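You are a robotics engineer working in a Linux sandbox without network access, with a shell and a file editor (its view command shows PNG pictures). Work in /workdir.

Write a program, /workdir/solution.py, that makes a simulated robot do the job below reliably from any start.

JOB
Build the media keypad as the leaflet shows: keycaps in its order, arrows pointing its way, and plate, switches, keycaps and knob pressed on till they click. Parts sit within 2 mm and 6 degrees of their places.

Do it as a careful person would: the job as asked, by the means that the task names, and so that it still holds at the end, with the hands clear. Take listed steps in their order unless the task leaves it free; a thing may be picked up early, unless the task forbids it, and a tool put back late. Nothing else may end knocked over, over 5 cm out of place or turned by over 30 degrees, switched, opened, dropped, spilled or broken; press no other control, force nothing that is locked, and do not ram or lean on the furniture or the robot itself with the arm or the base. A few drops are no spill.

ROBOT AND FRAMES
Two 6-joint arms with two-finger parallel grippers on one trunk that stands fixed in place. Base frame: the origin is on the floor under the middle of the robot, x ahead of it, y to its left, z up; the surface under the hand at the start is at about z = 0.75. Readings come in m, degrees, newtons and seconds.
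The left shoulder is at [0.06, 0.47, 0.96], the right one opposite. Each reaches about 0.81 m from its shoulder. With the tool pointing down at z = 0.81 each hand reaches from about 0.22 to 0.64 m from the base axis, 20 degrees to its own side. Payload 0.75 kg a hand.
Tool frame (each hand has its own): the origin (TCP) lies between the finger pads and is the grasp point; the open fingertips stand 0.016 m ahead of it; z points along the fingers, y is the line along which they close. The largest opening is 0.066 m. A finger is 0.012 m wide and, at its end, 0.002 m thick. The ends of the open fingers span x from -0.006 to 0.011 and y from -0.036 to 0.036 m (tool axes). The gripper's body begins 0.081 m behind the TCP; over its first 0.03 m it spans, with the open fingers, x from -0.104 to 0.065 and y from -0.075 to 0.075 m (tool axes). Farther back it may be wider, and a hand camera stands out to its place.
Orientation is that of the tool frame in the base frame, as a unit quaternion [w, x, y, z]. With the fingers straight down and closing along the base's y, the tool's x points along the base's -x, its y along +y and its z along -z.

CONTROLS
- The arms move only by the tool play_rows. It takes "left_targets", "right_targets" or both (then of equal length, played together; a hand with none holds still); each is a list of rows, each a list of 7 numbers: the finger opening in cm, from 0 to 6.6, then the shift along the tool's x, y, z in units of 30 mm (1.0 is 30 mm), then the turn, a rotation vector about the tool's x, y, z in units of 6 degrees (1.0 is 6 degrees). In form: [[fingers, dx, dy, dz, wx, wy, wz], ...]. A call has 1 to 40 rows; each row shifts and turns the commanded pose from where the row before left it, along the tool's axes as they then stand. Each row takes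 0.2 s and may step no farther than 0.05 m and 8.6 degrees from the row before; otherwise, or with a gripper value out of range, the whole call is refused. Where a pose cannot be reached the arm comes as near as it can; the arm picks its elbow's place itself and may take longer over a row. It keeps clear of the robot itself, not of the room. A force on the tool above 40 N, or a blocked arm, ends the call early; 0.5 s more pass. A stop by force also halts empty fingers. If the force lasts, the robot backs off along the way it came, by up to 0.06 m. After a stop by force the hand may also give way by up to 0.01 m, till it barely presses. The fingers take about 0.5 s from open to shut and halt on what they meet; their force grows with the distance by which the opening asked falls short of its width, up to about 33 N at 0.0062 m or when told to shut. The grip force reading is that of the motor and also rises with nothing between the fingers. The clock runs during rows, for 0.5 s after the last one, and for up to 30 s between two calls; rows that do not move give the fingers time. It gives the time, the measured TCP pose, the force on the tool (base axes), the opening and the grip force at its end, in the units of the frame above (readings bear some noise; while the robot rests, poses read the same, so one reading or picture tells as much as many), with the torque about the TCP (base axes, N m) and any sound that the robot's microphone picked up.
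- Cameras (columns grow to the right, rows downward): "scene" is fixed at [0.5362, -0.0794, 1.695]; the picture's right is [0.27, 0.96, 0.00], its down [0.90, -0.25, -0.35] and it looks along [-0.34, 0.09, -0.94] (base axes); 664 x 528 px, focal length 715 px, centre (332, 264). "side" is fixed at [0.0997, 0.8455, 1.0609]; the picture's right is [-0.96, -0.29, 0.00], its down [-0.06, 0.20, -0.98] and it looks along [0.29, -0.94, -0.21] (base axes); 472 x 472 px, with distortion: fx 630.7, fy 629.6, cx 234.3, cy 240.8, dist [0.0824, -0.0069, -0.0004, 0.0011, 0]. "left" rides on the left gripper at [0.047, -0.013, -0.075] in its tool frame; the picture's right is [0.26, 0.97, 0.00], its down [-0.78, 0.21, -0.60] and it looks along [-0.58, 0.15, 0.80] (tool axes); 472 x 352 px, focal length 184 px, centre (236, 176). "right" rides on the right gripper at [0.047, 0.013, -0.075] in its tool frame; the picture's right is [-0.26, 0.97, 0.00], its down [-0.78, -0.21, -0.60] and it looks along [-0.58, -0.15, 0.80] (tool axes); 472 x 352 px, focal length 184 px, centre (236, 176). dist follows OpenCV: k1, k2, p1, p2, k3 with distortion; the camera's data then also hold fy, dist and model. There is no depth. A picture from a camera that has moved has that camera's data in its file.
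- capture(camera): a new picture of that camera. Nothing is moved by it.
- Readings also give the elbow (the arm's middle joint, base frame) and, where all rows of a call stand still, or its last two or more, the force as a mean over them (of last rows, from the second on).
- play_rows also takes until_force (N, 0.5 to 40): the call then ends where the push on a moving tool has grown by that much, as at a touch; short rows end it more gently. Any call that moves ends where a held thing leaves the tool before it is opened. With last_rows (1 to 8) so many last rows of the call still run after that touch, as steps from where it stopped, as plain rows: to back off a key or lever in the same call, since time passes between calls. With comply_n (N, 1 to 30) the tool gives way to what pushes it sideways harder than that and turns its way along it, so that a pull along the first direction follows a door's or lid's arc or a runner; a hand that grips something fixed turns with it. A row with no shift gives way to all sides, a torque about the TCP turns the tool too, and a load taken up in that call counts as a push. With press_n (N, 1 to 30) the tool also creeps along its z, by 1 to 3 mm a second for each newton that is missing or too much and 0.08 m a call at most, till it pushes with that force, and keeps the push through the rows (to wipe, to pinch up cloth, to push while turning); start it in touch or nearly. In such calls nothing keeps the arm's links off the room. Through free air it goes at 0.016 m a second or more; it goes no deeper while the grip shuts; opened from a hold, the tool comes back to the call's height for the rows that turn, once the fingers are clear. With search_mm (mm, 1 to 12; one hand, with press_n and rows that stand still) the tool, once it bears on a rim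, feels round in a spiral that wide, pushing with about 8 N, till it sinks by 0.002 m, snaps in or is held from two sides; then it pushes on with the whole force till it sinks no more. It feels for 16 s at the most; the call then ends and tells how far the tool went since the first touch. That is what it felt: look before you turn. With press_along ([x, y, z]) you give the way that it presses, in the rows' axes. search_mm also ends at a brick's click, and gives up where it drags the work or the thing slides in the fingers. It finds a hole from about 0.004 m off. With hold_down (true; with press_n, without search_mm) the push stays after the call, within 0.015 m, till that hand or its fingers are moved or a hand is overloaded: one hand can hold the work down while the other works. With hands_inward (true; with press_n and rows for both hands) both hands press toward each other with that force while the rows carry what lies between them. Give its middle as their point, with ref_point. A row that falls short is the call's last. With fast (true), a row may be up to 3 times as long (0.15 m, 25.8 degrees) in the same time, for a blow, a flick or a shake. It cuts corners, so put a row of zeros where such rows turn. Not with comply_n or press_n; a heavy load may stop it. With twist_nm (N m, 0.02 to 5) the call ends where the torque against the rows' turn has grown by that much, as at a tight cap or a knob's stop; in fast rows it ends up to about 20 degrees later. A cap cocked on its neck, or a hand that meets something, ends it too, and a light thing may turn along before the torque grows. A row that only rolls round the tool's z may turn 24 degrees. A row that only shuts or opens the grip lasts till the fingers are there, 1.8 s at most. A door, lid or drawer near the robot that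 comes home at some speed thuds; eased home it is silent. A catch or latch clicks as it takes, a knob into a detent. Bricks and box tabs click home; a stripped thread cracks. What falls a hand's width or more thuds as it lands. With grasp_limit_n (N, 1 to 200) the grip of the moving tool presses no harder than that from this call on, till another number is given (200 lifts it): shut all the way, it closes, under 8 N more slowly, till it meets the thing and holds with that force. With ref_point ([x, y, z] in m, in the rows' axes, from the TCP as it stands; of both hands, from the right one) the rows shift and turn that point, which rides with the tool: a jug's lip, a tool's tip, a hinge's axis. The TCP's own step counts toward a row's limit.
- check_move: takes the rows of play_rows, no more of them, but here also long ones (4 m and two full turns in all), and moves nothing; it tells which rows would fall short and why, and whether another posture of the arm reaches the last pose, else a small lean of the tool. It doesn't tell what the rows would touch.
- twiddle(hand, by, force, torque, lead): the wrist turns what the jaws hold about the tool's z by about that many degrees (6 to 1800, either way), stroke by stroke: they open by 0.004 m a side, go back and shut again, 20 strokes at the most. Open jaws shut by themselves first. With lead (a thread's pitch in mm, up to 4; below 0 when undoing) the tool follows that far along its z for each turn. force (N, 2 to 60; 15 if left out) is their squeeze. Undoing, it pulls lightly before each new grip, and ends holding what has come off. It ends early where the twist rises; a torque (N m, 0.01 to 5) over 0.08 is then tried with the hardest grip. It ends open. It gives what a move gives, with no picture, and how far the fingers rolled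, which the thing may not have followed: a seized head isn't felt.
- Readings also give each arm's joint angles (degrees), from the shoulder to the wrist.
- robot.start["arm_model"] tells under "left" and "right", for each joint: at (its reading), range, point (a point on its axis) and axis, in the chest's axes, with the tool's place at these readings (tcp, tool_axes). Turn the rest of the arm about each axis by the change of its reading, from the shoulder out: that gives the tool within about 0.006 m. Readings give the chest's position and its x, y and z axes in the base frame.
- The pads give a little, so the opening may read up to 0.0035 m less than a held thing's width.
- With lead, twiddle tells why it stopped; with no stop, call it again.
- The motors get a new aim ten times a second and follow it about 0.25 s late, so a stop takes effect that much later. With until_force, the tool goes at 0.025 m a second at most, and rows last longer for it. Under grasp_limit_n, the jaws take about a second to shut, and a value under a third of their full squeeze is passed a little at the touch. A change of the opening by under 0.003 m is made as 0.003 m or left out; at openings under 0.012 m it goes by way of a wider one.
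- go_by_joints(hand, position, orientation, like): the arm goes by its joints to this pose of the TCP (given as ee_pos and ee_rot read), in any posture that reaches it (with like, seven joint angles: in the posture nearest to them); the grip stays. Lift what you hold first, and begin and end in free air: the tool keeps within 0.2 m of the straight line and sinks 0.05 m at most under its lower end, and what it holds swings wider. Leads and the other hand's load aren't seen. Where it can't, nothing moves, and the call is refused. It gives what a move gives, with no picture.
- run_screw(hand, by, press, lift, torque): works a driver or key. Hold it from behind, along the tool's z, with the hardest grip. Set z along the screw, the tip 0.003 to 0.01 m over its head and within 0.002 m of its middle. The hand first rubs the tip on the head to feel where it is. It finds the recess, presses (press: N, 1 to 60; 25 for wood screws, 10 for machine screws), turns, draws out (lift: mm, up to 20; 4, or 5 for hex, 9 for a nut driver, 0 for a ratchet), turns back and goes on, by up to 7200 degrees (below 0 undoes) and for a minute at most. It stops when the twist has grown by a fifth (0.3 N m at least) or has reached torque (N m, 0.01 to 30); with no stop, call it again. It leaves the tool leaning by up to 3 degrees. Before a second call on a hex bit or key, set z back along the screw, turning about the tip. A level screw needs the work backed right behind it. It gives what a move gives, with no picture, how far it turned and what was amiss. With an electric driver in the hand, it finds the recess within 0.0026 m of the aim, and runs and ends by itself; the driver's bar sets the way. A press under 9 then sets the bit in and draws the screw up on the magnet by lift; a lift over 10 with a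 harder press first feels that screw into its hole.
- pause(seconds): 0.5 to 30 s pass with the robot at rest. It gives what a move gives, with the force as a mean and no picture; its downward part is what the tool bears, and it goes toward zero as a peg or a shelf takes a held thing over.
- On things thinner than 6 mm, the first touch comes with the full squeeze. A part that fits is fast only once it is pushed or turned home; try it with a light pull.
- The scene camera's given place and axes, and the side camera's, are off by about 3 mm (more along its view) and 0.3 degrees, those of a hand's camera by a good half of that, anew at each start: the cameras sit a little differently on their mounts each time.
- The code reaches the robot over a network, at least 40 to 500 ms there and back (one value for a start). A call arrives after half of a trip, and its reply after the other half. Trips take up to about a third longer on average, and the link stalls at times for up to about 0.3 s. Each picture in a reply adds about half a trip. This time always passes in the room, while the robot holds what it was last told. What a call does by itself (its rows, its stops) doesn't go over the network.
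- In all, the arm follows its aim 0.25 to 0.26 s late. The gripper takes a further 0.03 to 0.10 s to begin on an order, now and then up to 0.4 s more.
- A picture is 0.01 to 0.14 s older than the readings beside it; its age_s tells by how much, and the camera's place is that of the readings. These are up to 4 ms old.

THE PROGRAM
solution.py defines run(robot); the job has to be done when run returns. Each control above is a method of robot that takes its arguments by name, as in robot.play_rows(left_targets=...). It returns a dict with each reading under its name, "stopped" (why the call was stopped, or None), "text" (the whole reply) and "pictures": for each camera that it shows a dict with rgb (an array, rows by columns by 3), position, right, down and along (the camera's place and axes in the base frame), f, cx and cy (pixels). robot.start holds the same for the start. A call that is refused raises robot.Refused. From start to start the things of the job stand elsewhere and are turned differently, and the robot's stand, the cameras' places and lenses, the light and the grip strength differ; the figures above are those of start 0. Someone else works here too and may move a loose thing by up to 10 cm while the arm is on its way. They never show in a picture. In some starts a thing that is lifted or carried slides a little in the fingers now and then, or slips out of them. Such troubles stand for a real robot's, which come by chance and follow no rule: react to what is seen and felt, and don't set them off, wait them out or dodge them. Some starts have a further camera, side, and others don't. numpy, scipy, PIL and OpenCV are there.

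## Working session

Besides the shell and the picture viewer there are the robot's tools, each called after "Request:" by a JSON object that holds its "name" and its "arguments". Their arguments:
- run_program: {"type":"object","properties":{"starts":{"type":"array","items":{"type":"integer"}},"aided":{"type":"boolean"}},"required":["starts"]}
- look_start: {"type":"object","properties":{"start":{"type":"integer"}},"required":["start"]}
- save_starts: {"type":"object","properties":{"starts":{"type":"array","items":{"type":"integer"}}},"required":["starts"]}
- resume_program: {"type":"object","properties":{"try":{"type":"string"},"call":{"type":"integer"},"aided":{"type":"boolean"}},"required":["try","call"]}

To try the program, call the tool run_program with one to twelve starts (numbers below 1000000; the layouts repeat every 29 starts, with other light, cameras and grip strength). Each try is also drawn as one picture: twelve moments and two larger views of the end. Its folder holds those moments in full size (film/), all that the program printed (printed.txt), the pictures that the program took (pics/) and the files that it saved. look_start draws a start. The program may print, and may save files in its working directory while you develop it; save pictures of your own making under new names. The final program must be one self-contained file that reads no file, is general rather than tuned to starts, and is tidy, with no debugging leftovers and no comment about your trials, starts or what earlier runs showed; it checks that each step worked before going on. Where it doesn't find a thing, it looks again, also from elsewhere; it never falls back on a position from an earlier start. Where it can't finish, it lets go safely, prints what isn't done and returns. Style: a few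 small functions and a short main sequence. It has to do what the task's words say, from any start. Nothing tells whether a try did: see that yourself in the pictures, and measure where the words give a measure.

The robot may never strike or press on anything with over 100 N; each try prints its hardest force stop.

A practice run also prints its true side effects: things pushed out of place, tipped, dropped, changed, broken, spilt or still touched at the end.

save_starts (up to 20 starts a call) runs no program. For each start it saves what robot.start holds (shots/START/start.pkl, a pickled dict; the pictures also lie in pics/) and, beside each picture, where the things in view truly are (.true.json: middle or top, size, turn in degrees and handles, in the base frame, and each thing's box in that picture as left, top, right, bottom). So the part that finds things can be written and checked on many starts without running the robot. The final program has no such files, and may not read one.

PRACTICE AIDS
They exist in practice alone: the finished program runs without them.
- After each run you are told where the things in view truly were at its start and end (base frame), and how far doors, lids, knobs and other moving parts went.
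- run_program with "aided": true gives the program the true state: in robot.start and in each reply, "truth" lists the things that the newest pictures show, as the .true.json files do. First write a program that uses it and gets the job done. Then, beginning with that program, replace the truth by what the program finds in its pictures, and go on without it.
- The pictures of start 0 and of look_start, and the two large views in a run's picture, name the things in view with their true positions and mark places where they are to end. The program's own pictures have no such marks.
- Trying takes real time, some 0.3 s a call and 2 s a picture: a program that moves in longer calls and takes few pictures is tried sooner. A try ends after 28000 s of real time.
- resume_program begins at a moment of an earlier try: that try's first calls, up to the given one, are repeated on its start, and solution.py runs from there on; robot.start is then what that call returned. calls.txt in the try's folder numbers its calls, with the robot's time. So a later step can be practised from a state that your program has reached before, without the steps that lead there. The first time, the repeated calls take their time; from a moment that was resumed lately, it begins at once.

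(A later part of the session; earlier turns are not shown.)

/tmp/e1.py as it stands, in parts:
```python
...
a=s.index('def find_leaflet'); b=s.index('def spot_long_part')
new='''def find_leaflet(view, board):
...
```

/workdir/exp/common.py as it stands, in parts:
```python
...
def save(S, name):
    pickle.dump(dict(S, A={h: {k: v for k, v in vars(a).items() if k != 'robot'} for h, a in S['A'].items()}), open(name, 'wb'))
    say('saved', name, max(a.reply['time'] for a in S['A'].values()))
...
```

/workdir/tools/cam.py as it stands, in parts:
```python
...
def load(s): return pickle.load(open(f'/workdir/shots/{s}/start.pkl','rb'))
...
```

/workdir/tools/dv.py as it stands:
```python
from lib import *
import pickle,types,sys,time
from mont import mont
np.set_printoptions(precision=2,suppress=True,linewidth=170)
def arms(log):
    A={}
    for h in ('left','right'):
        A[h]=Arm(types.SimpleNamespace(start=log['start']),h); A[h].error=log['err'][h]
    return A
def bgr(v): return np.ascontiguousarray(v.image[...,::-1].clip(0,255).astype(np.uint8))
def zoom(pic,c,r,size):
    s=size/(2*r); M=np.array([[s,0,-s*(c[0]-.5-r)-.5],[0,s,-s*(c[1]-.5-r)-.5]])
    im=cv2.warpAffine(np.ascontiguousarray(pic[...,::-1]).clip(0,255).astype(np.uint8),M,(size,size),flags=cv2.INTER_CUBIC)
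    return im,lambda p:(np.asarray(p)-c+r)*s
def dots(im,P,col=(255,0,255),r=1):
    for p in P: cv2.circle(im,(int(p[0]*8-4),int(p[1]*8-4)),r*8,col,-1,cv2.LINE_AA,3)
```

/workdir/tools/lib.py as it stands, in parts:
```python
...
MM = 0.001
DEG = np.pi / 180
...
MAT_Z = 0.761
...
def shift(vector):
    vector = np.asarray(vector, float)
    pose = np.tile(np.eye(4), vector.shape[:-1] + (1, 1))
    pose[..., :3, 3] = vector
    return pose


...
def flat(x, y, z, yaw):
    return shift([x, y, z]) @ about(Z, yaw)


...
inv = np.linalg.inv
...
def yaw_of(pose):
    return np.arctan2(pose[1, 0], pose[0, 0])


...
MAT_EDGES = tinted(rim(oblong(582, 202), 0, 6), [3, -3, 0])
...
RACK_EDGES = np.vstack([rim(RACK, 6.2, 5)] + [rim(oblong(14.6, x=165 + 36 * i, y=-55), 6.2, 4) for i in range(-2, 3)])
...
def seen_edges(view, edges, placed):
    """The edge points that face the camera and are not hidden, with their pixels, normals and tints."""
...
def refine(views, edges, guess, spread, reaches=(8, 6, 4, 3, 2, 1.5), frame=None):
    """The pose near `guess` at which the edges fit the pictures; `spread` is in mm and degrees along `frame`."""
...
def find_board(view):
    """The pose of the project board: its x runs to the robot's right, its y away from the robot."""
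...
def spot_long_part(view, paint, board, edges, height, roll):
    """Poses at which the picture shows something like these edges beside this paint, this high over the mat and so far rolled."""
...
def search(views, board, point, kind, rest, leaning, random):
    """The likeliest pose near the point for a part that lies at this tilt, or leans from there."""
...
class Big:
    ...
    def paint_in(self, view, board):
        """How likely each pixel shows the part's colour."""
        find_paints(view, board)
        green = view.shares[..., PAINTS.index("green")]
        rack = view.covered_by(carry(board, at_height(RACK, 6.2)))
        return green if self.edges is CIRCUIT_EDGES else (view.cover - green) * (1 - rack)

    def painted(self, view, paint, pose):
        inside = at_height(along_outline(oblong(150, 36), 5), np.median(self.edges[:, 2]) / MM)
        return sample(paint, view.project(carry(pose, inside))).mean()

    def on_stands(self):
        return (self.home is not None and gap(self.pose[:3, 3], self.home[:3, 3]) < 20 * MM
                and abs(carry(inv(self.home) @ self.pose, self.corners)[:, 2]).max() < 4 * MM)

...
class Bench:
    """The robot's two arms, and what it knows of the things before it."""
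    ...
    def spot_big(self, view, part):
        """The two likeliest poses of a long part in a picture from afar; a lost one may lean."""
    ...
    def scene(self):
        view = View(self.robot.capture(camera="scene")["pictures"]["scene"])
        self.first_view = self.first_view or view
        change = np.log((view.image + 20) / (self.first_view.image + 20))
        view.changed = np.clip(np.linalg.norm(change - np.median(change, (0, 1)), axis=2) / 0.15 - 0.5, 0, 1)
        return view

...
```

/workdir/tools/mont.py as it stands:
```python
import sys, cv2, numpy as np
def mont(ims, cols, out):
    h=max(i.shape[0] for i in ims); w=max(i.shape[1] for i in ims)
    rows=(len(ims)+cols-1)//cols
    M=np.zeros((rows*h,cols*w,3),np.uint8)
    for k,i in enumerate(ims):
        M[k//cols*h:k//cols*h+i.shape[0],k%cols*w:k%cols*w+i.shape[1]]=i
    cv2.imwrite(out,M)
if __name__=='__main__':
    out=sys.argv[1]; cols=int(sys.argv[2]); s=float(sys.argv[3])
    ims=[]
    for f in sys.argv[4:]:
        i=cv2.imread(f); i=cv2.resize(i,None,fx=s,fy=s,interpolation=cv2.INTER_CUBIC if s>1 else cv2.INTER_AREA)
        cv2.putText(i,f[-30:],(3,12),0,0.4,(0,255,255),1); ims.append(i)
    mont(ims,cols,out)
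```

```bash
cd /workdir; python3 - <<'E'
from PIL import Image
import glob
d='runs/105_start551/pics/'
names=['006_scene','075_scene','063_left','080_left','084_left','093_left','097_left','089_scene']
W=Image.new('RGB',(1500,1250))
for i,n in enumerate(names[:2]):
    im=Image.open(d+n+'.png').convert('RGB')
    W.paste(im,(i*680,0))
for i,n in enumerate(names[2:7]):
    im=Image.open(d+n+'.png').convert('RGB')
    W.paste(im,((i%3)*490,535+(i//3)*356))
W.save('tmp/a.png')
E
sed -n 50,80p runs/105_start551/calls.txt | cut -c1-120; grep -n "def spot_big" -A40 src/*.py | cut -c1-170; grep -n "def recover" -A40 src/l_build.py | cut -c1-170
```

```text
50 64.5 s capture
51 68.0 s play_rows
52 68.7 s go_by_joints
53 68.8 s capture
54 70.1 s play_rows
55 71.0 s play_rows
56 74.1 s play_rows
57 74.9 s go_by_joints
58 75.6 s go_by_joints
59 79.1 s play_rows
60 79.9 s go_by_joints
61 82.7 s go_by_joints
62 82.8 s capture
63 92.8 s go_by_joints
64 95.9 s play_rows
65 96.6 s go_by_joints
66 96.7 s capture
67 99.3 s play_rows
68 100.0 s go_by_joints
69 100.1 s capture
70 104.6 s play_rows
71 105.4 s go_by_joints
72 106.2 s go_by_joints
73 106.2 s capture
74 107.4 s go_by_joints
75 110.5 s play_rows
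76 111.2 s go_by_joints
77 111.3 s capture
78 112.6 s play_rows
79 113.4 s go_by_joints
80 113.5 s capture
src/i_bench.py:123:    def spot_big(self, view, part):
src/i_bench.py-124-        """The two likeliest poses of a long part in a picture from afar; a lost one may lean."""
src/i_bench.py-125-        paint = part.paint_in(view, self.board)
src/i_bench.py-126-        if part.lost and view.changed is not None:
src/i_bench.py-127-            paint = np.maximum(view.changed * (paint + 1), 2 * paint * view.covered_by(carry(part.pose, part.corners)))
src/i_bench.py-128-        homes = [other.home for other in self.big if other is not part and other.pose is not None and not other.lost and other.on_stands()]
src/i_bench.py-129-
src/i_bench.py-130-        def worth(fit):
src/i_bench.py-131-            pose, quality = fit
src/i_bench.py-132-            own = part.home is not None and gap(pose[:3, 3], part.home[:3, 3]) < 12 * MM
src/i_bench.py-133-            taken = any(gap(pose[:3, 3], home[:3, 3]) < 40 * MM for home in homes)
src/i_bench.py-134-            edge_on = pose[:3, 2] @ unit(view.pose[:3, 3] - pose[:3, 3]) < 0.2
src/i_bench.py-135-            odd = np.clip((off_board(self.board, pose[:3, 3]) + 15) / 100, 0, 0.3) + 0.09 * tilt_of(pose) + edge_on
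src/i_bench.py-136-            return quality + 0.3 * part.painted(view, paint, pose) + 0.15 * own - 0.3 * taken - odd
src/i_bench.py-137-
src/i_bench.py-138-        rolls, give = ((-45, -22, 0, 22, 45), 5) if part.lost else ((0,), 0.1)
src/i_bench.py-139-        guesses = [guess for roll in rolls for guess in spot_long_part(view, paint, self.board, part.edges, part.height, roll * DEG)]
src/i_bench.py-140-        fits = [refine([view], part.edges, guess, (2, 2, 0.1, give, give, 1.5), (3, 2, 1.5)) for guess in guesses]
src/i_bench.py-141-        best, *others = [pose for pose, _ in sorted(fits, key=worth, reverse=True)]
src/i_bench.py-142-        return best, max(others, key=lambda pose: gap(pose[:3, 3], best[:3, 3]) > 15 * MM or abs(pose[:3, 0] @ best[:3, 0]) < 0.95)
src/i_bench.py-143-
src/i_bench.py-144-    def scene(self):
src/i_bench.py-145-        view = View(self.robot.capture(camera="scene")["pictures"]["scene"])
src/i_bench.py-146-        self.first_view = self.first_view or view
src/i_bench.py-147-        change = np.log((view.image + 20) / (self.first_view.image + 20))
src/i_bench.py-148-        view.changed = np.clip(np.linalg.norm(change - np.median(change, (0, 1)), axis=2) / 0.15 - 0.5, 0, 1)
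src/i_bench.py-149-        return view
src/i_bench.py-150-
src/i_bench.py-151-    def park(self, *arms):
src/i_bench.py-152-        for arm in arms:
src/i_bench.py-153-            drawn_in, parked = parking(arm)
src/i_bench.py-154-            if not np.allclose(arm.joints, parked, atol=4 * DEG):
src/i_bench.py-155-                travel(arm, arm.true_pose(drawn_in), self.relief())
src/i_bench.py-156-                arm.swing(parked)
src/i_bench.py-157-
src/i_bench.py-158-    def use(self, arm):
src/i_bench.py-159-        """Takes the other arm out of this one's way, and this one back from its side."""
src/i_bench.py-160-        self.park(self.left if arm is self.right else self.right)
src/i_bench.py-161-        drawn_in, parked = parking(arm)
src/i_bench.py-162-        if np.allclose(arm.joints, parked, atol=4 * DEG):
src/i_bench.py-163-            arm.swing(drawn_in)
373:def recover(bench):
374-    bench.wary = True
375-    free_hands(bench)
376-    for part in bench.big:
377-        if part.lost:
378-            find_big(bench, part)
379-    bench.survey()
380-
381-
382-def attempt(bench, step, arguments, tries=8):
383-    """Does the step; after any trouble it frees the hands, looks at everything anew and tries again."""
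384-    for tried in range(1, tries + 1):
385-        try:
386-            if tried > 1 and step is not Bench.get_ready:
387-                recover(bench)
388-            return step(bench, *arguments)
389-        except Trouble:
390-            if tried == tries:
391-                raise
392-
393-
394-def run(robot):
395-    bench = Bench(robot)
396-    steps = [("finding the parts", Bench.get_ready), ("the circuit board", fit_circuit_board), ("the plate", fit_plate)]
397-    steps += [(f"switch {number}", fit_small, SWITCH, x) for number, x in enumerate(KEY_X, 1)]
398-    steps += [(f"the {kind.name}", fit_small, kind, x) for kind, x in zip(KEYCAPS + [KNOB], [*KEY_X, KNOB_X])]
399-    for done, (_, step, *arguments) in enumerate(steps):
400-        try:
401-            attempt(bench, step, arguments)
402-        except Trouble as trouble:
403-            print(f"Stopped, as {trouble}. Not done:", ", ".join(name for name, *_ in steps[done:]))
404-            if not done:
405-                return
406-            with suppress(Trouble):
407-                free_hands(bench)
408-            break
409-    with suppress(Trouble):
410-        bench.park(*bench.arms)
```

View /workdir/tmp/a.png

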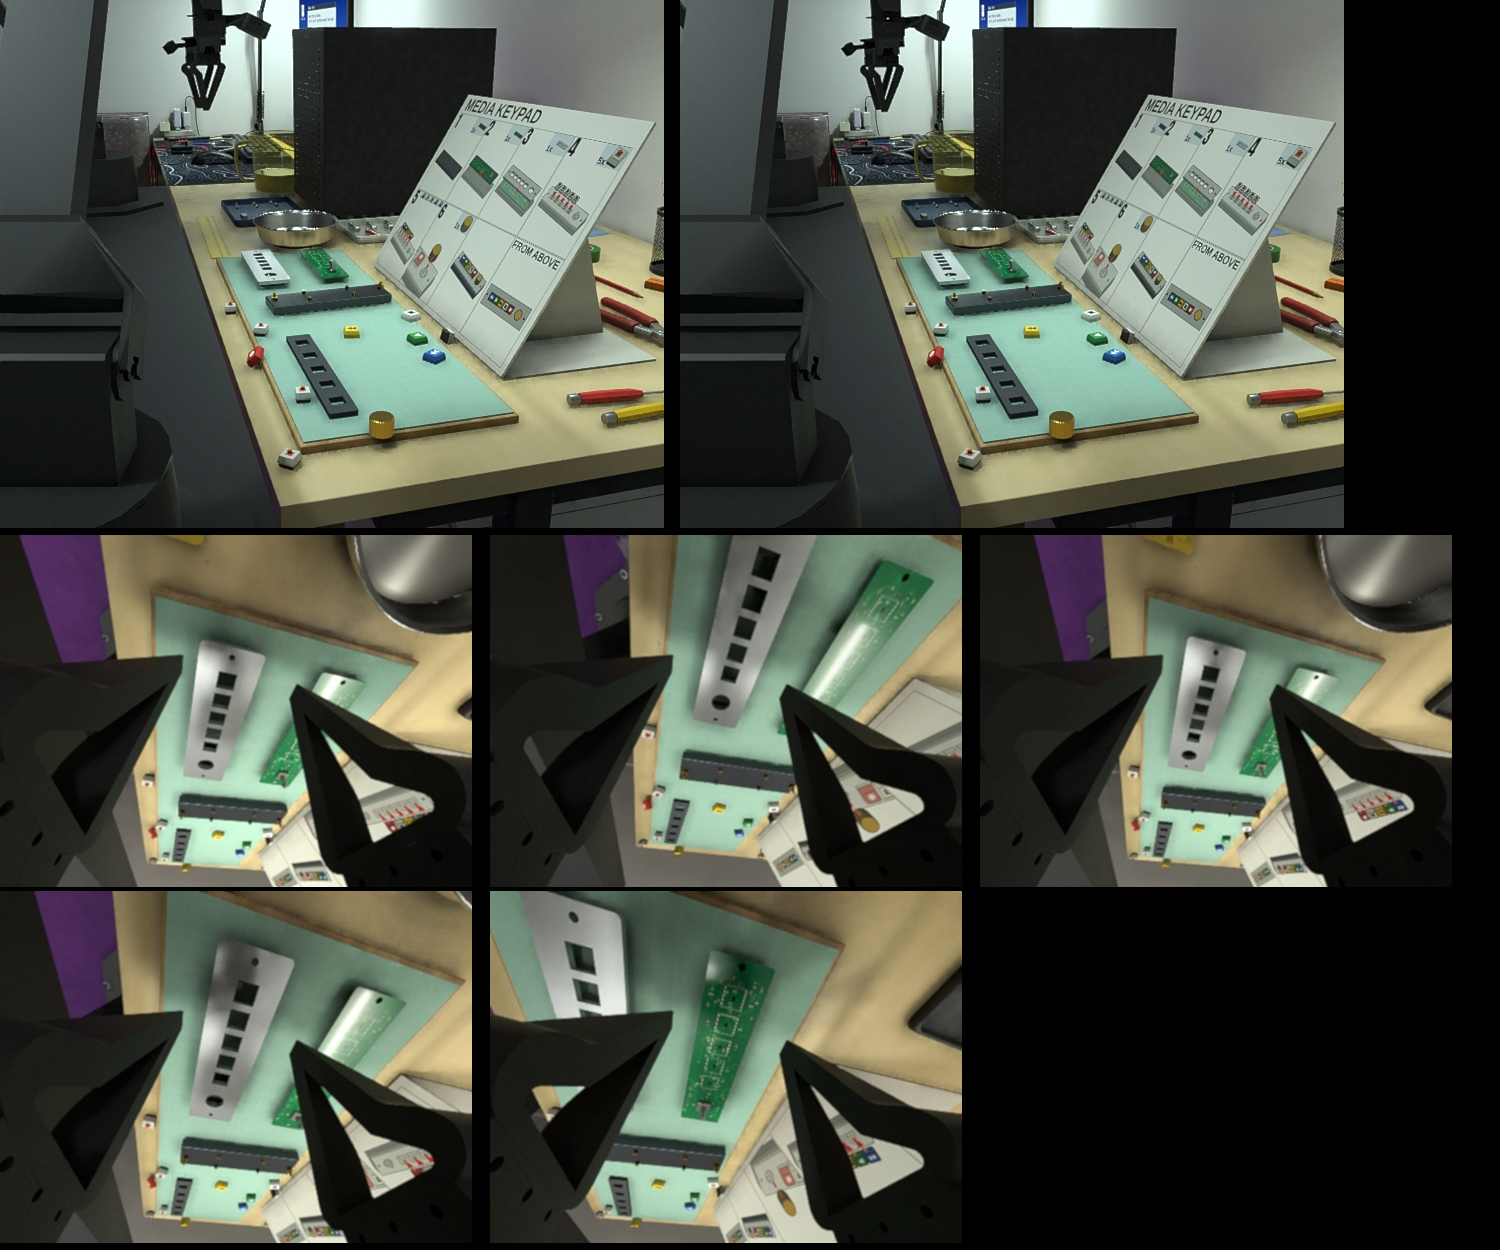

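```bash
cd /workdir; cat src/i_bench.py | sed -n 1,122p | cut -c1-190; sed -n 163,260p src/i_bench.py | cut -c1-190
```

```text
# ---------------------------------------------------------------- what lies where

@dataclass(eq=False)
class Big:
    """One of the long parts. Its frame lies in the middle of its underside."""
    name: str
    edges: np.ndarray
    blocks: list            # outlines and their heights
    width: float
    hold: float             # the height of the fingertips on it
    height: float           # at which it lies over the mat at first
    handle: tuple = None    # x, width and hold of a bit by which it can be lifted from above, however it lies
    pose: np.ndarray = None
    home: np.ndarray = None
    lost: bool = False      # whether it may no longer lie at its pose

    @property
    def corners(self):
        return at_height(along_outline(oblong(160, self.width), 8), 0)

    def paint_in(self, view, board):
        """How likely each pixel shows the part's colour."""
        find_paints(view, board)
        green = view.shares[..., PAINTS.index("green")]
        rack = view.covered_by(carry(board, at_height(RACK, 6.2)))
        return green if self.edges is CIRCUIT_EDGES else (view.cover - green) * (1 - rack)

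    def painted(self, view, paint, pose):
        inside = at_height(along_outline(oblong(150, 36), 5), np.median(self.edges[:, 2]) / MM)
        return sample(paint, view.project(carry(pose, inside))).mean()

    def on_stands(self):
        return (self.home is not None and gap(self.pose[:3, 3], self.home[:3, 3]) < 20 * MM
                and abs(carry(inv(self.home) @ self.pose, self.corners)[:, 2]).max() < 4 * MM)

    def lies_at(self, places):
        ends = at_height(oblong(146, 24), 0)
        return np.linalg.norm(carry(places, ends) - carry(self.pose, ends), axis=-1).max(-1).min() < 3.7 * MM


@dataclass(eq=False)
class Thing:
    """A loose small part; its kind and pose are known once it has been looked at closely."""
    point: np.ndarray
    paints: np.ndarray
    kind: Kind = None
    pose: np.ndarray = None

    def block(self):
        if self.pose is None:
            return shift(self.point), disc(21), 9
        corners = carry(self.pose, self.kind.corners) / MM
        return np.eye(4), cv2.convexHull(corners[:, :2].astype(np.float32))[:, 0], corners[:, 2].max()


class Bench:
    """The robot's two arms, and what it knows of the things before it."""

    def __init__(self, robot):
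        self.robot = robot
        self.arms = self.left, self.right = Arm(robot, "left"), Arm(robot, "right")
        self.plate = Big("plate", PLATE_EDGES, [(oblong(160, 46), 5)], 46, 0.3, 8, (69.7, 20.3, 1))
        self.circuit = Big("circuit board", CIRCUIT_EDGES, [(oblong(154, 40), 1.6), (disc(16, KNOB_X), 20)], 40, -3.5, 8,
                           (KNOB_X, 12, 2.6))
        self.keypad = Big("case", CASE_EDGES, [(oblong(160, 46), 14), (oblong(66, 34), 19), (oblong(150, 4), 25)], 46, 4, 0)
        self.big, self.loose, self.first_view = [self.plate, self.circuit, self.keypad], [], None
        self.wary, self.tips = False, 0     # whether a part may have fallen on the keypad, and how often that was tilted

    def relief(self, without=None, fixed_only=False):
        blocks = [(self.board, oblong(590, 210), 0), (self.board, RACK, 6.2),
                  (np.eye(4), oblong(354, 2000), 850),                          # the robot's stand
                  (self.leaflet, oblong(1200, 300, 0, 178), 25),                # tools beside the leaflet
                  (self.leaflet, oblong(320, 300, -460, -60), 40)]              # the dish
        blocks += [(self.board, stand, 8) for stand in STANDS]
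        blocks += [(part.pose, *block) for part in self.big if part is not without for block in part.blocks]
        blocks += [thing.block() for thing in self.loose if thing is not without and not fixed_only]
        return Relief(self.board, self.leaflet, blocks)

    def over_rack(self, point):
        return bool((abs(carry(inv(self.board), point)[:2] / MM - RACK.mean(0)) < np.ptp(RACK, axis=0) / 2 + 3).all())

    def sort_out(self, view):
        """Keeps the paints over the bare mat or table, bright ones over the dark rack, and those that stand out from the floor."""
        pixels = np.stack(np.meshgrid(*[np.arange(size) + 0.5 for size in view.open.shape[::-1]]), -1)
        x, y, _ = np.moveaxis(carry(inv(self.leaflet), view.hits(pixels, TABLE_Z)) / MM, -1, 0)
        fixed, behind = self.relief(fixed_only=True), np.zeros(x.shape)
        for level in MAT_Z + np.array([2, 6, 12, 18, 24, 31, 38]) * MM:
            points = view.hits(pixels, level)
            top = fixed.tops(points, [2])[0]
            behind = np.maximum(behind, (top - MAT_Z) * (top > level) * (points[..., 0] > 0.185))
        low = (x > -295) & (x < 385) & (y > -300) & (y < np.where(abs(x) < 216, -1, 25)) & (behind < 7 * MM)
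        bare, past_edge = low & (behind == 0), np.maximum(x - TABLE_CORNER[0], TABLE_CORNER[1] - y) + 3
        find_paints(view, self.board)
        floor = ((past_edge > 0) * view.open)[..., None]
        usual = cv2.blur(view.shares * floor, (61, 61)) / (cv2.blur(floor, (61, 61))[..., None] + 1e-6)
        view.shares = np.maximum(view.shares - floor * usual, 0)
        view.shares[..., :-1] *= low[..., None]
        view.shares[~bare, -3:-1] = view.shares[~bare, -3:-1] ** 3 * [1, 0]
        cover = np.where(bare & (past_edge < 0), view.cover, view.shares[..., :-1].sum(2) * (past_edge < 4))
        view.cover = np.clip(2.5 * cover - 1.25, 0, 1)
        return view

    def note_loose(self, view, near=None, steepest=42 * DEG):
        """Brings the list of loose parts up to date with this view. Around `near` it adds none that may be mere glare."""
        steep = lambda point: unit(view.pose[:3, 3] - point)[2] > np.cos(steepest)
        patch = np.mgrid[-4:5:2, -4:5:2, 0:1].reshape(3, -1).T * MM
        self.sort_out(view)
        self.loose = [thing for thing in self.loose
                      if not (steep(thing.point) and paints_at(view, thing.point + patch)[-1] > 0.9)]
        frame = self.board @ shift([20 * MM, 0, 5 * MM])
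        cover, grid = top_view(view, view.cover, frame, (0.36, 0.17), 1.5 * MM)
        cover = cv2.GaussianBlur(cover, (0, 0), 3)
        cover -= np.maximum(*[cv2.morphologyEx(cover, cv2.MORPH_OPEN, np.ones(line)) for line in ((1, 41), (41, 1))])
        for peak in sorted(peaks(cover, 4, 0.23), key=lambda peak: -cover[peak]):
            point = carry(frame, [*grid[peak], 0])
            paints = paints_at(view, point + patch)
            point = view.hits(view.project(point), floor_under(self.board, point) + 6 * MM)
            wanted = near is None or gap(point, near) < 50 * MM and paints[PAINTS.index("white")] < 0.8 * paints[:-1].sum()
            if wanted and steep(point) and all(gap(point, thing.point) > 13 * MM for thing in self.loose):
                self.loose.append(Thing(point, paints))
        return view

            arm.swing(drawn_in)
        return arm

    def survey(self):
        self.park(*self.arms)
        self.loose = []
        return self.note_loose(self.scene(), steepest=70 * DEG)

    def get_ready(self):
        """Finds the board and the things on it, and calibrates both arms against them."""
        for arm in self.arms:
            for joints in parking(arm):
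                arm.swing(joints)
        view = self.scene()
        self.board, quality = find_board(view)
        if quality < 0.25:
            raise Trouble("the project board is not to be seen")
        self.leaflet = find_leaflet(view, self.board)
        self.plate.home, self.circuit.home = self.board @ shift(np.array([[-195, -45, 8], [-195, 45, 8]]) * MM)
        for part in self.big:
            part.pose, _ = self.spot_big(view, part)
        self.note_loose(view, steepest=70 * DEG)
        for arm in (self.right, self.left):
            calibrate(self.use(arm), self.board, [(part.edges, part.pose) for part in self.big])
```

```bash
cd /workdir; cat src/f_bench.py | cut -c1-190 | sed -n 1,200p; ls tools | head -150 | tr '\n' ' '; cat exp/e46.py
```

```text
# ---------------------------------------------------------------- finding the board and calibrating

def top_view(view, image, frame, half, pixel):
    """The plane z = 0 of `frame` as seen from above, and the frame's x, y of each of its pixels."""
    grid = np.stack(np.meshgrid(*[np.arange(-h, h, pixel) for h in half]), -1)
    pixels = view.project(carry(frame, np.insert(grid, 2, 0, axis=-1).reshape(-1, 3))).reshape(grid.shape)
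    return sample(image * view.open, pixels), grid


def find_board(view):
    """The pose of the project board: its x runs to the robot's right, its y away from the robot."""
    found, (red, green, _) = [], np.moveaxis(view.image, -1, 0)
    for yaw in np.arange(-110, -69, 2) * DEG:
        frame = flat(0.4, 0.1, MAT_Z, yaw)
        mint, grid = top_view(view, np.clip((green - red) / (green + 40), -0.2, 0.2), frame, (0.65, 0.4), 3 * MM)
        pattern = np.pad(np.pad(np.zeros((55, 182), np.float32), 6, constant_values=1), 6, constant_values=-0.9)
        _, best, _, (column, row) = cv2.minMaxLoc(cv2.filter2D(mint, -1, pattern, borderType=cv2.BORDER_CONSTANT))
        found.append((best, frame @ shift([*grid[row, column], 0])))
    guess = max(found, key=lambda item: item[0])[1]
    place = lambda x: [inv(view.pose) @ guess @ flat(x[0], x[1], 0, x[2])]
    x, _ = align([(view, MAT_EDGES)], place, [0.01, 0.01, 2 * DEG], (6, 4, 2))
    x, quality = align([(view, MAT_EDGES), (view, RACK_EDGES)], lambda x: place(x) * 2, [0.01, 0.01, 2 * DEG], (2, 1.5), x)
    return guess @ flat(x[0], x[1], 0, x[2]), quality


def find_leaflet(view, board):
    """The pose of the middle of the leaflet's foot, at the height of the mat, from its border and the table's edges."""
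    dx, dy, yaw = np.mgrid[-30:31:2, -18:19, -4:4.1:0.25].reshape(3, -1)
    poses = board @ shift(np.c_[dx, dy + 132, 0 * dx] * MM) @ about(Z, yaw * DEG)
    red, _, blue = np.moveaxis(np.log(view.image + 5), -1, 0)

    def step(image, line, inward, most):
        inside, outside = [sample(image, view.project(carry(poses, (line + side * inward - 11 * Z) * MM))) for side in (2, -2)]
        return (inside - outside).clip(-most, most).sum(1)

    foot, side = np.linspace(-200 * X, 200 * X, 40), np.outer(np.arange(5, 60, 6), [0, np.sin(LEAFLET_LEAN), np.cos(LEAFLET_LEAN)])
    score = step(blue - red, foot, Y, 0.3) + step(blue - red, side - 210 * X, X, 0.3) + step(blue - red, side + 210 * X, -X, 0.3)
    score += step(red, np.linspace(TABLE_CORNER, TABLE_CORNER - 650 * X, 50), Y, 1)
    score += step(red, np.linspace(TABLE_CORNER, TABLE_CORNER + 260 * Y, 25), -X, 1)
    return poses[np.argmax(score - np.hypot(dx, 3 * dy) / 60)]


def spot_long_part(view, paint, board, edges, height, roll):
    """Poses at which the picture shows something like these edges beside this paint, this high over the mat and so far rolled."""
    level = np.median(edges[:, 2])
    frame, pixel, flat_edges = raised(board, height) @ shift(level * Z), 1.5 * MM, edges[abs(edges[:, 2] - level) < 6 * MM]
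    (paint, grid), *tops = [top_view(view, image, frame, (0.39, 0.17), pixel) for image in (paint, *np.moveaxis(view.image, -1, 0))]
    slopes = np.array([np.gradient(np.log(top + 20)) for top, _ in tops])
    lines = ((slopes[:, 1] + 1j * slopes[:, 0]) ** 2).sum(0)
    lines *= np.minimum(0.3 + 2 * cv2.blur(paint, (7, 7)), 1) / (abs(lines) + 0.03)
    lines = [cv2.GaussianBlur(half.copy(), (0, 0), 0.7) for half in (lines.real, lines.imag)]
    sight = (inv(frame) @ view.pose)[:3, 2]
    flatten = np.array([1, 1j, -(sight[0] + 1j * sight[1]) / min(sight[2], -0.5)])
    spins, scores = about(Z, np.arange(0, 360, 2) * DEG) @ about(X, roll) @ shift(-level * Z), []
    for spin in spins:
        cells = np.round(carry(spin, flat_edges[:, :3]) @ flatten / pixel) + 80 + 80j
        pattern = np.zeros((161, 161), complex)
        np.add.at(pattern, (cells.imag.astype(int), cells.real.astype(int)), -(rotate(spin, flat_edges[:, 3:6]) @ flatten) ** 2)
        scores.append(sum(cv2.filter2D(image, -1, half, borderType=cv2.BORDER_CONSTANT)
                          for image, half in zip(lines, (pattern.real, pattern.imag))))
    best, spin = np.max(scores, 0), np.argmax(scores, 0)
    guesses = [frame @ shift([*grid[peak], 0]) @ spins[spin[peak]] for peak in sorted(peaks(best, 2, 0), key=lambda peak: -best[peak])[:30]]
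    return [guess @ half_turn for guess in guesses for half_turn in HALF_TURNS]


def peaks(image, radius, least):
    return list(zip(*np.nonzero((image >= cv2.dilate(image, np.ones((2 * radius + 1,) * 2))) & (image > least))))


def fit_errors(arm, shots, board, marks):
    """Finds the arm's errors from hand-camera pictures of its fingertips, the board and `marks` (edges, rough pose)."""
    views, joints = [arm.view(*shot) for shot in shots], np.array([q for _, q in shots])
    fingers = View(dict(shots[0][0], rgb=np.percentile([picture["rgb"] for picture, _ in shots], 80, axis=0)))
    marks = [(MAT_EDGES, board), (RACK_EDGES, board)] + marks
    spread = np.r_[ERROR_SPREAD, [0] * 6, [3 * MM, 3 * MM, DEG] * (len(marks) - 2)]
    sights = [(fingers, FINGER_EDGES)] + [(view, edges) for edges, _ in marks for view in views]

    def place(x):
        cameras = inv(arm.true_pose(joints, x[:15]) @ arm.true_mount(x[:15]))
        poses = [pose @ flat(dx, dy, 0, yaw) for (_, pose), (dx, dy, yaw) in zip(marks, x[15:].reshape(-1, 3))]
        return np.concatenate([[inv(arm.true_mount(x[:15]))]] + [cameras @ pose for pose in poses])

    x = np.zeros(len(spread))
    for count, reaches in ((1, (12, 9, 6, 4, 2)), (1 + len(views), (35, 30, 25, 18, 12, 8, 5)),
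                           (len(sights), (10, 7, 5, 4, 3, 2, 2, 1.5))):
        x, quality = align(sights[:count], place, spread + 1e-9, reaches, x)
    return x[:15], quality


__pycache__ build.py cam.py crop.py dev1.py dev2.py dev3.py ds.py dv.py ed.py edge.py ins.py kin.py last.sh lib.py lib_old.py mk_insp.py mk_insp_b.py mont.py pics.py sc.py scenes.py t_507.py t_acc.py t_alias.py t_awk.py t_before.py t_bias.py t_big.py t_body.py t_cal.py t_cap.py t_ck.py t_click.py t_click2.py t_close.py t_col.py t_contact.py t_deep.py t_drop.py t_edge.py t_edge2.py t_edge3.py t_edge4.py t_edge5.py t_empty.py t_fail.py t_false.py t_fb.py t_fb10.py t_fb2.py t_fb3.py t_fb4.py t_fb5.py t_fb6.py t_fb7.py t_fb8.py t_fb9.py t_final.py t_final2.py t_fing.py t_front.py t_front2.py t_front3.py t_front4.py t_front5.py t_geo.py t_geo2.py t_grasp.py t_grav.py t_held.py t_hold.py t_ins.py t_ins2.py t_ins3.py t_insp.py t_insp2.py t_insp2b.py t_insp3.py t_insp4.py t_insp_b.py t_jumps.py t_land.py t_lat.py t_leaf.py t_leaf2.py t_loc.py t_low.py t_miss.py t_mont.py t_mv.py t_mv2.py t_mv3.py t_mv4.py t_mv5.py t_nat.py t_nc2.py t_noclick.py t_noise.py t_one.py t_others.py t_over.py t_over2.py t_park.py t_pcb.py t_pcb2.py t_pcb3.py t_pcb4.py t_ph.py t_plan.py t_plate9.py t_push.py t_rank.py t_reach9.py t_reach9b.py t_rec.py t_res.py t_route.py t_route2.py t_seat.py t_seq.py t_set.py t_set2.py t_sh.py t_short.py t_slip.py t_slip2.py t_slip3.py t_slip4.py t_slips3.py t_slips4.py t_spot.py t_spot3.py t_st.py t_st2.py t_stand.py t_sur.py t_sur2.py t_sym.py t_tab.py t_tau.py t_track.py t_try.py t_try2.py t_turn.py t_w3.py t_widths.py t_widths2.py t_x.py t_yaw.py def main(robot):
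    bench = Bench(robot); bench.get_ready()
    attempt(bench, fit_circuit_board, [])
    bench.survey()
    print('CAP', [(x['centre'], x['tilt']) for x in SPY.truth if x['name'] == 'keycap' and x['centre'][0] < 0.33])
```

```bash
cd /workdir/tools; cat t_big.py | head -60; echo ------; cat t_spot3.py | head -60; echo -----; cat scenes.py | head -40; nproc; ls ../shots | wc -l; ls ../runs | wc -l
```

```text
from dv import *
d='/workdir/runs/'+sys.argv[1]
P=pickle.load(open(d+'/pics.pkl','rb')); ims=[]
for i in map(int,sys.argv[2:]):
    tag,pic,C,T,w,truth,fits,side=P[i]; v=View(pic,C); im=cv2.resize(bgr(v),None,fx=1.4,fy=1.4,interpolation=cv2.INTER_CUBIC)
    for e,g,p in fits[:1]:
        dots(im,1.4*seen_edges(v,e,inv(C)@p)[1]); print(i,'fit',(carry(p,2.5*MM*Z)/MM).round(),round(yaw_of(p)/DEG),round(tilt_of(p)/DEG))
    print(i,tag,[(t['name'][-5:],t['centre'],t['yaw'],t.get('tilt')) for t in truth if 'plate' in t['name'] or 'circ' in t['name']])
    ims.append(cv2.resize(im,(660,492)))
mont(ims,2,'/workdir/tmp/a.png')
------
from dv import *
import glob,os
from multiprocessing import Pool
st=pickle.load(open('/workdir/shots/0/start.pkl','rb'))
def one(d):
    if not os.path.exists(d+'/pics.pkl'): return
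    tag,pic,C,T,w,truth,fits,side=pickle.load(open(d+'/pics.pkl','rb'))[0]
    if tag!='scene' or not truth or 'get_ready' not in open(d+'/out.txt').read(): return
    b=Bench(types.SimpleNamespace(start=st)); b.robot.capture=lambda camera:{'pictures':{'scene':pic}}; v=b.scene()
    b.board,_=find_board(v); b.plate.home,b.circuit.home=b.board@shift(np.array([[-195,-45,8],[-195,45,8]])*MM); out=[]
    for p,n in zip(b.big,('switch plate','circuit','keypad case')):
        p.pose,_=b.spot_big(v,p); t=[t for t in truth if n in t['name']][0]
        e=gap(p.pose[:3,3],t['centre'])/MM; y=wrap(yaw_of(p.pose)-t['yaw']*DEG,np.pi if n=='keypad case' else 2*np.pi)/DEG
        if e>11 or abs(y)>4: out.append('%s %.0f %.0f'%(n,e,y))
    return d[14:],out
R=[r for r in Pool(2).imap(one,sorted(sum([glob.glob(f'/workdir/runs/{r}_*') for r in sys.argv[1:]],[]))) if r]
print(len(R),[r for r in R if r[1]])
-----
import glob,json,re,numpy as np
from PIL import Image
def scenes():
    out={}
    for f in sorted(glob.glob('/workdir/runs/*/pics/00[2-5]_scene.png')):
        n=int(re.search(r'start(\d+)',f)[1]); j=json.load(open(f[:-3]+'json')); out[n]=(f,j)
    return out
def load(f,j): return dict(j,rgb=np.array(Image.open(f).convert('RGB')))
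if __name__=='__main__':
    S=scenes(); print(sorted(S)); print(list(S.values())[0])
2
120
422
```

```bash
cd /workdir/tools; cat > t_551.py <<'E'
from dv import *
import json
from PIL import Image
st=pickle.load(open('/workdir/shots/0/start.pkl','rb'))
d='/workdir/runs/105_start551'
tag,pic,C,T,w,truth,fits,side=pickle.load(open(d+'/pics.pkl','rb'))[0]
b=Bench(types.SimpleNamespace(start=st)); b.robot.capture=lambda camera:{'pictures':{'scene':pic}}; v=b.scene()
b.board,_=find_board(v); b.plate.home,b.circuit.home=b.board@shift(np.array([[-195,-45,8],[-195,45,8]])*MM)
print('homes',b.plate.home[:3,3],b.circuit.home[:3,3])
for p,n in zip(b.big,('switch plate','circuit','keypad case')):
    t=[t for t in truth if n in t['name']][0]
    paint=p.paint_in(v,b.board)
    guesses=spot_long_part(v,paint,b.board,p.edges,p.height,0)
    fits=[refine([v],p.edges,g,(2,2,0.1,0.1,0.1,1.5),(3,2,1.5)) for g in guesses]
    print(n,t['centre'],t['yaw'])
    for pose,q in sorted(fits,key=lambda f:-(f[1]+0.3*p.painted(v,paint,f[0])))[:8]:
        print('   ',(pose[:3,3]/MM).round(),round(yaw_of(pose)/DEG),'q %.2f'%q,'paint %.2f'%p.painted(v,paint,pose))
    p.pose,_=b.spot_big(v,p); print(' ->',(p.pose[:3,3]/MM).round(),round(yaw_of(p.pose)/DEG),p.on_stands())
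E
python3 t_551.py
```

```text
homes [0.29 0.26 0.77] [0.38 0.26 0.77]
switch plate [0.295, 0.255, 0.771] -90.0
    [293. 271. 769.] -90 q 0.73 paint 0.96
    [293. 272. 769.] 90 q 0.68 paint 0.96
    [293. 254. 769.] -90 q 0.61 paint 0.81
    [293. 254. 769.] 90 q 0.58 paint 0.81
    [293. 285. 769.] -90 q 0.54 paint 0.92
    [293. 303. 769.] 90 q 0.55 paint 0.85
    [293. 285. 769.] 90 q 0.50 paint 0.92
    [293. 304. 769.] -90 q 0.50 paint 0.85
 -> [293. 271. 769.] -90 True
circuit [0.385, 0.255, 0.779] -90.0
    [383. 270. 769.] 90 q 0.54 paint 0.87
    [383. 270. 769.] -90 q 0.52 paint 0.88
    [383. 292. 769.] 90 q 0.44 paint 0.70
    [383. 256. 769.] 90 q 0.37 paint 0.85
    [383. 248. 769.] -90 q 0.38 paint 0.82
    [384. 249. 769.] 91 q 0.38 paint 0.81
    [383. 292. 769.] -90 q 0.42 paint 0.70
    [383. 281. 769.] 90 q 0.40 paint 0.75
 -> [383. 270. 769.] 90 True
keypad case [0.351, 0.094, 0.774] 3.0
    [292. 268. 761.] -90 q 0.49 paint 0.96
    [292. 268. 761.] 90 q 0.48 paint 0.96
    [292. 253. 761.] 90 q 0.46 paint 0.81
    [292. 253. 761.] -90 q 0.46 paint 0.81
    [293. 303. 761.] 90 q 0.37 paint 0.85
    [292. 231. 761.] -90 q 0.41 paint 0.70
    [293. 304. 761.] -90 q 0.36 paint 0.85
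    [292. 243. 761.] -90 q 0.38 paint 0.77
 -> [293. 303. 761.] 90 False
```

```bash
cd /workdir/tools; cat >> t_551.py <<'E'
print('cam',v.pose[:3,3],v.pose[:3,2])
print('board',b.board[:3,3],yaw_of(b.board)/DEG,[ (t['centre'],t['yaw']) for t in truth if 'project' in t['name']])
print('n guesses',len(guesses))
for i,(g,(pose,q)) in enumerate(zip(guesses,fits)):
    if i%2==0: print(i,(pose[:3,3]/MM).round(),round(yaw_of(pose)/DEG),'q %.2f'%q,'paint %.2f'%p.painted(v,paint,pose))
for dy in (0,5,10,15):
  for yaw in (3,183):
    pose,q=refine([v],p.edges,flat(0.351,0.094+dy*MM,MAT_Z,yaw*DEG),(2,2,0.1,0.1,0.1,1.5),(3,2,1.5))
    print('true',(pose[:3,3]/MM).round(),round(yaw_of(pose)/DEG),'q %.2f'%q,'paint %.2f'%p.painted(v,paint,pose))
im=cv2.resize(bgr(v),None,fx=2,fy=2,interpolation=cv2.INTER_CUBIC)
dots(im,2*seen_edges(v,p.edges,inv(v.pose)@pose)[1])
dots(im,2*seen_edges(v,MAT_EDGES,inv(v.pose)@b.board)[1])
dots(im,2*seen_edges(v,RACK_EDGES,inv(v.pose)@b.board)[1])
pp=cv2.resize((paint*255).clip(0,255).astype(np.uint8),None,fx=2,fy=2)
cv2.imwrite('/workdir/tmp/a.png',np.hstack([im[420:960,380:1100],cv2.cvtColor(pp,cv2.COLOR_GRAY2BGR)[420:960,380:1100]]))
E
python3 t_551.py | tail -45
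```

```text
    [292. 231. 761.] -90 q 0.41 paint 0.70
    [293. 304. 761.] -90 q 0.36 paint 0.85
    [292. 243. 761.] -90 q 0.38 paint 0.77
 -> [293. 303. 761.] 90 False
cam [ 0.11 -0.77  1.09] [ 0.25  0.92 -0.29]
board [0.34 0.07 0.76] -89.84587199007719 []
n guesses 60
0 [292. 268. 761.] -90 q 0.49 paint 0.96
2 [292. 253. 761.] -90 q 0.46 paint 0.81
4 [293. 289. 761.] -90 q 0.34 paint 0.87
6 [293. 304. 761.] -90 q 0.36 paint 0.85
8 [247. 246. 761.] -90 q 0.42 paint 0.03
10 [292. 243. 761.] -90 q 0.38 paint 0.77
12 [292. 231. 761.] -90 q 0.41 paint 0.70
14 [293. 320. 761.] -90 q 0.29 paint 0.79
16 [ 219. -174.  761.] -90 q 0.33 paint 0.01
18 [ 218. -105.  761.] -90 q 0.26 paint 0.03
20 [ 218. -117.  761.] -90 q 0.26 paint 0.05
22 [ 219. -186.  761.] -90 q 0.34 paint 0.08
24 [ 173. -119.  761.] -90 q 0.27 paint 0.69
26 [ 173. -112.  761.] -90 q 0.29 paint 0.70
28 [ 173. -126.  761.] -90 q 0.27 paint 0.70
30 [ 173. -131.  761.] -90 q 0.26 paint 0.70
32 [ 173. -104.  761.] -90 q 0.26 paint 0.70
34 [ 173. -137.  761.] -90 q 0.26 paint 0.70
36 [ 219. -166.  761.] -90 q 0.30 paint 0.01
38 [218. -44. 761.] -90 q 0.30 paint 0.07
40 [ 173. -149.  761.] -90 q 0.26 paint 0.69
42 [ 173. -154.  761.] -90 q 0.27 paint 0.69
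44 [ 173. -161.  761.] -90 q 0.27 paint 0.69
46 [ 173. -167.  761.] -90 q 0.27 paint 0.69
48 [ 219. -142.  761.] -90 q 0.27 paint 0.06
50 [ 218. -128.  761.] -90 q 0.27 paint 0.05
52 [292. 223. 761.] -90 q 0.29 paint 0.67
54 [173. -79. 761.] -90 q 0.24 paint 0.71
56 [173. -88. 761.] -90 q 0.28 paint 0.71
58 [173. -70. 761.] -90 q 0.25 paint 0.71
true [351.  95. 761.] 3 q 0.13 paint 0.51
true [351.  95. 761.] -177 q 0.13 paint 0.52
true [350. 105. 761.] 3 q 0.57 paint 0.74
true [350. 105. 761.] -177 q 0.59 paint 0.75
true [350. 106. 761.] 3 q 0.59 paint 0.71
true [350. 106. 761.] -177 q 0.61 paint 0.71
true [351. 107. 761.] 3 q 0.58 paint 0.67
true [351. 107. 761.] -177 q 0.59 paint 0.68
```

View /workdir/tmp/a.png

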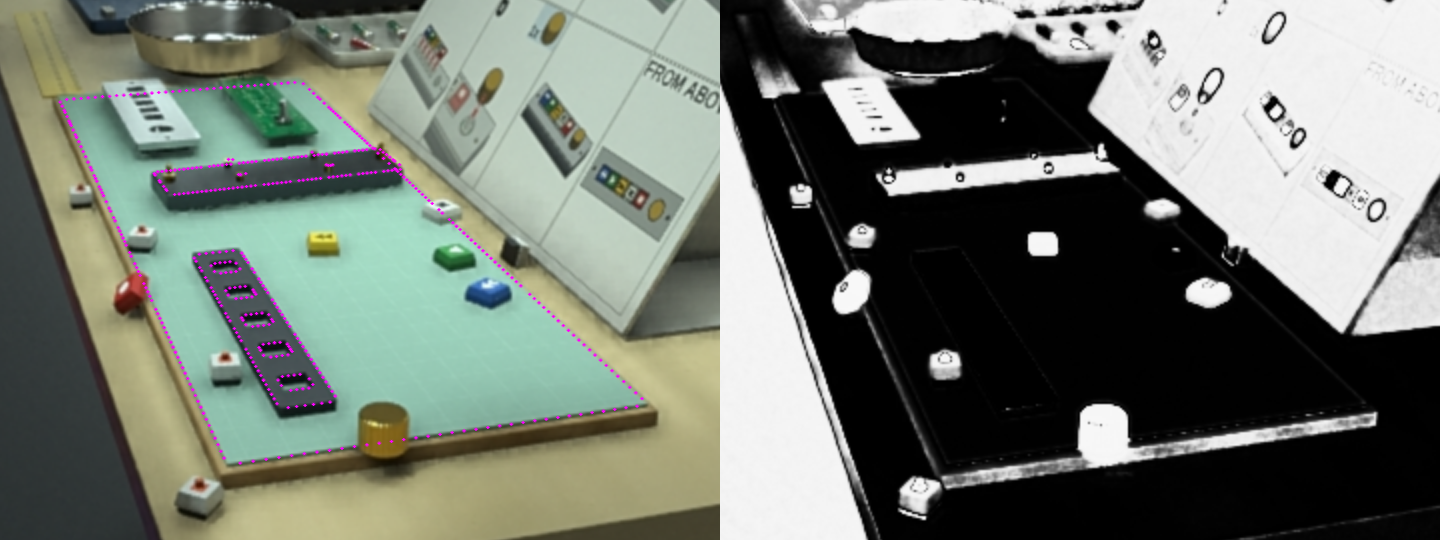

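```bash
cd /workdir/tools; cat > t_low2.py <<'E'
import glob,json,re,numpy as np,pickle
S={}
for f in sorted(glob.glob('/workdir/runs/*/pics/000_scene.json'))+sorted(glob.glob('/workdir/shots/*/pics/000_scene.json')):
    m=re.search(r'start(\d+)|shots/(\d+)',f); n=int(m[1] or m[2]); j=json.load(open(f))
    p=np.array(j['position']); d=p-[0.34,0.1,0.76]
    S.setdefault(n,[np.degrees(np.arctan2(d[2],np.hypot(*d[:2]))),p.round(2),[]])[2].append(f.split('/')[3])
E=np.array([s[0] for s in S.values()]); print(len(E),np.histogram(E,[0,15,20,22,25,30,35,40,50,60,90]))
for n,s in sorted(S.items(),key=lambda k:k[1][0])[:32]: print(n,n%29,round(s[0],1),s[1],s[2][-2:])
E
python3 t_low2.py
```

```text
166 (array([  0,   0,   1,   0,   0,   0,   1,   9,   5, 150]), array([ 0, 15, 20, 22, 25, 30, 35, 40, 50, 60, 90]))
551 0 20.1 [ 0.11 -0.77  1.09] ['105_start551']
236 4 39.3 [ 0.68 -0.56  1.37] ['236']
1032 17 40.1 [ 0.65 -0.57  1.38] ['102_start1032']
609 0 42.1 [-0.18 -0.46  1.45] ['105_start609']
226 23 43.8 [-0.23 -0.43  1.51] ['226']
227 24 44.7 [ 0.67 -0.51  1.44] ['227']
222 19 46.6 [0.16 0.74 1.46] ['222']
15 15 47.1 [-0.1  -0.34  1.42] ['15']
203 0 47.5 [-0.2  -0.41  1.57] ['203']
22 22 48.4 [0.14 0.69 1.46] ['22']
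8 8 49.0 [-0.08 -0.37  1.48] ['8']
1046 2 50.5 [-0.11 -0.32  1.51] ['103_start1046']
1026 11 52.0 [-0.1  -0.33  1.55] ['102_start1026']
510 17 56.1 [ 0.83 -0.12  1.56] ['100_start510']
508 15 57.7 [-0.08 -0.18  1.56] ['100_start508']
216 13 57.8 [ 0.76 -0.19  1.57] ['216']
271 10 62.1 [-0.03  0.41  1.67] ['271']
29 0 63.8 [ 0.72 -0.06  1.59] ['29']
9 9 65.1 [ 0.05 -0.23  1.71] ['9']
14 14 65.2 [-0.07  0.24  1.69] ['14']
10 10 65.4 [-0.04  0.3   1.69] ['10']
501 8 65.6 [-0.08  0.09  1.68] ['100_start501']
504 11 65.8 [ 0.   -0.14  1.68] ['100_start504']
725 0 66.0 [-0.07 -0.01  1.71] ['105_start725']
502 9 66.0 [-0.08  0.11  1.71] ['100_start502']
201 27 66.1 [-0.08  0.14  1.72] ['201']
26 26 66.5 [0.71 0.28 1.7 ] ['26']
272 11 66.7 [-0.06  0.05  1.69] ['272']
18 18 66.7 [-0.04 -0.04  1.71] ['18']
1029 14 66.8 [-0.04  0.25  1.71] ['102_start1029']
259 27 67.0 [-0.06  0.2   1.73] ['259']
16 16 67.1 [-0.04 -0.04  1.72] ['16']
```

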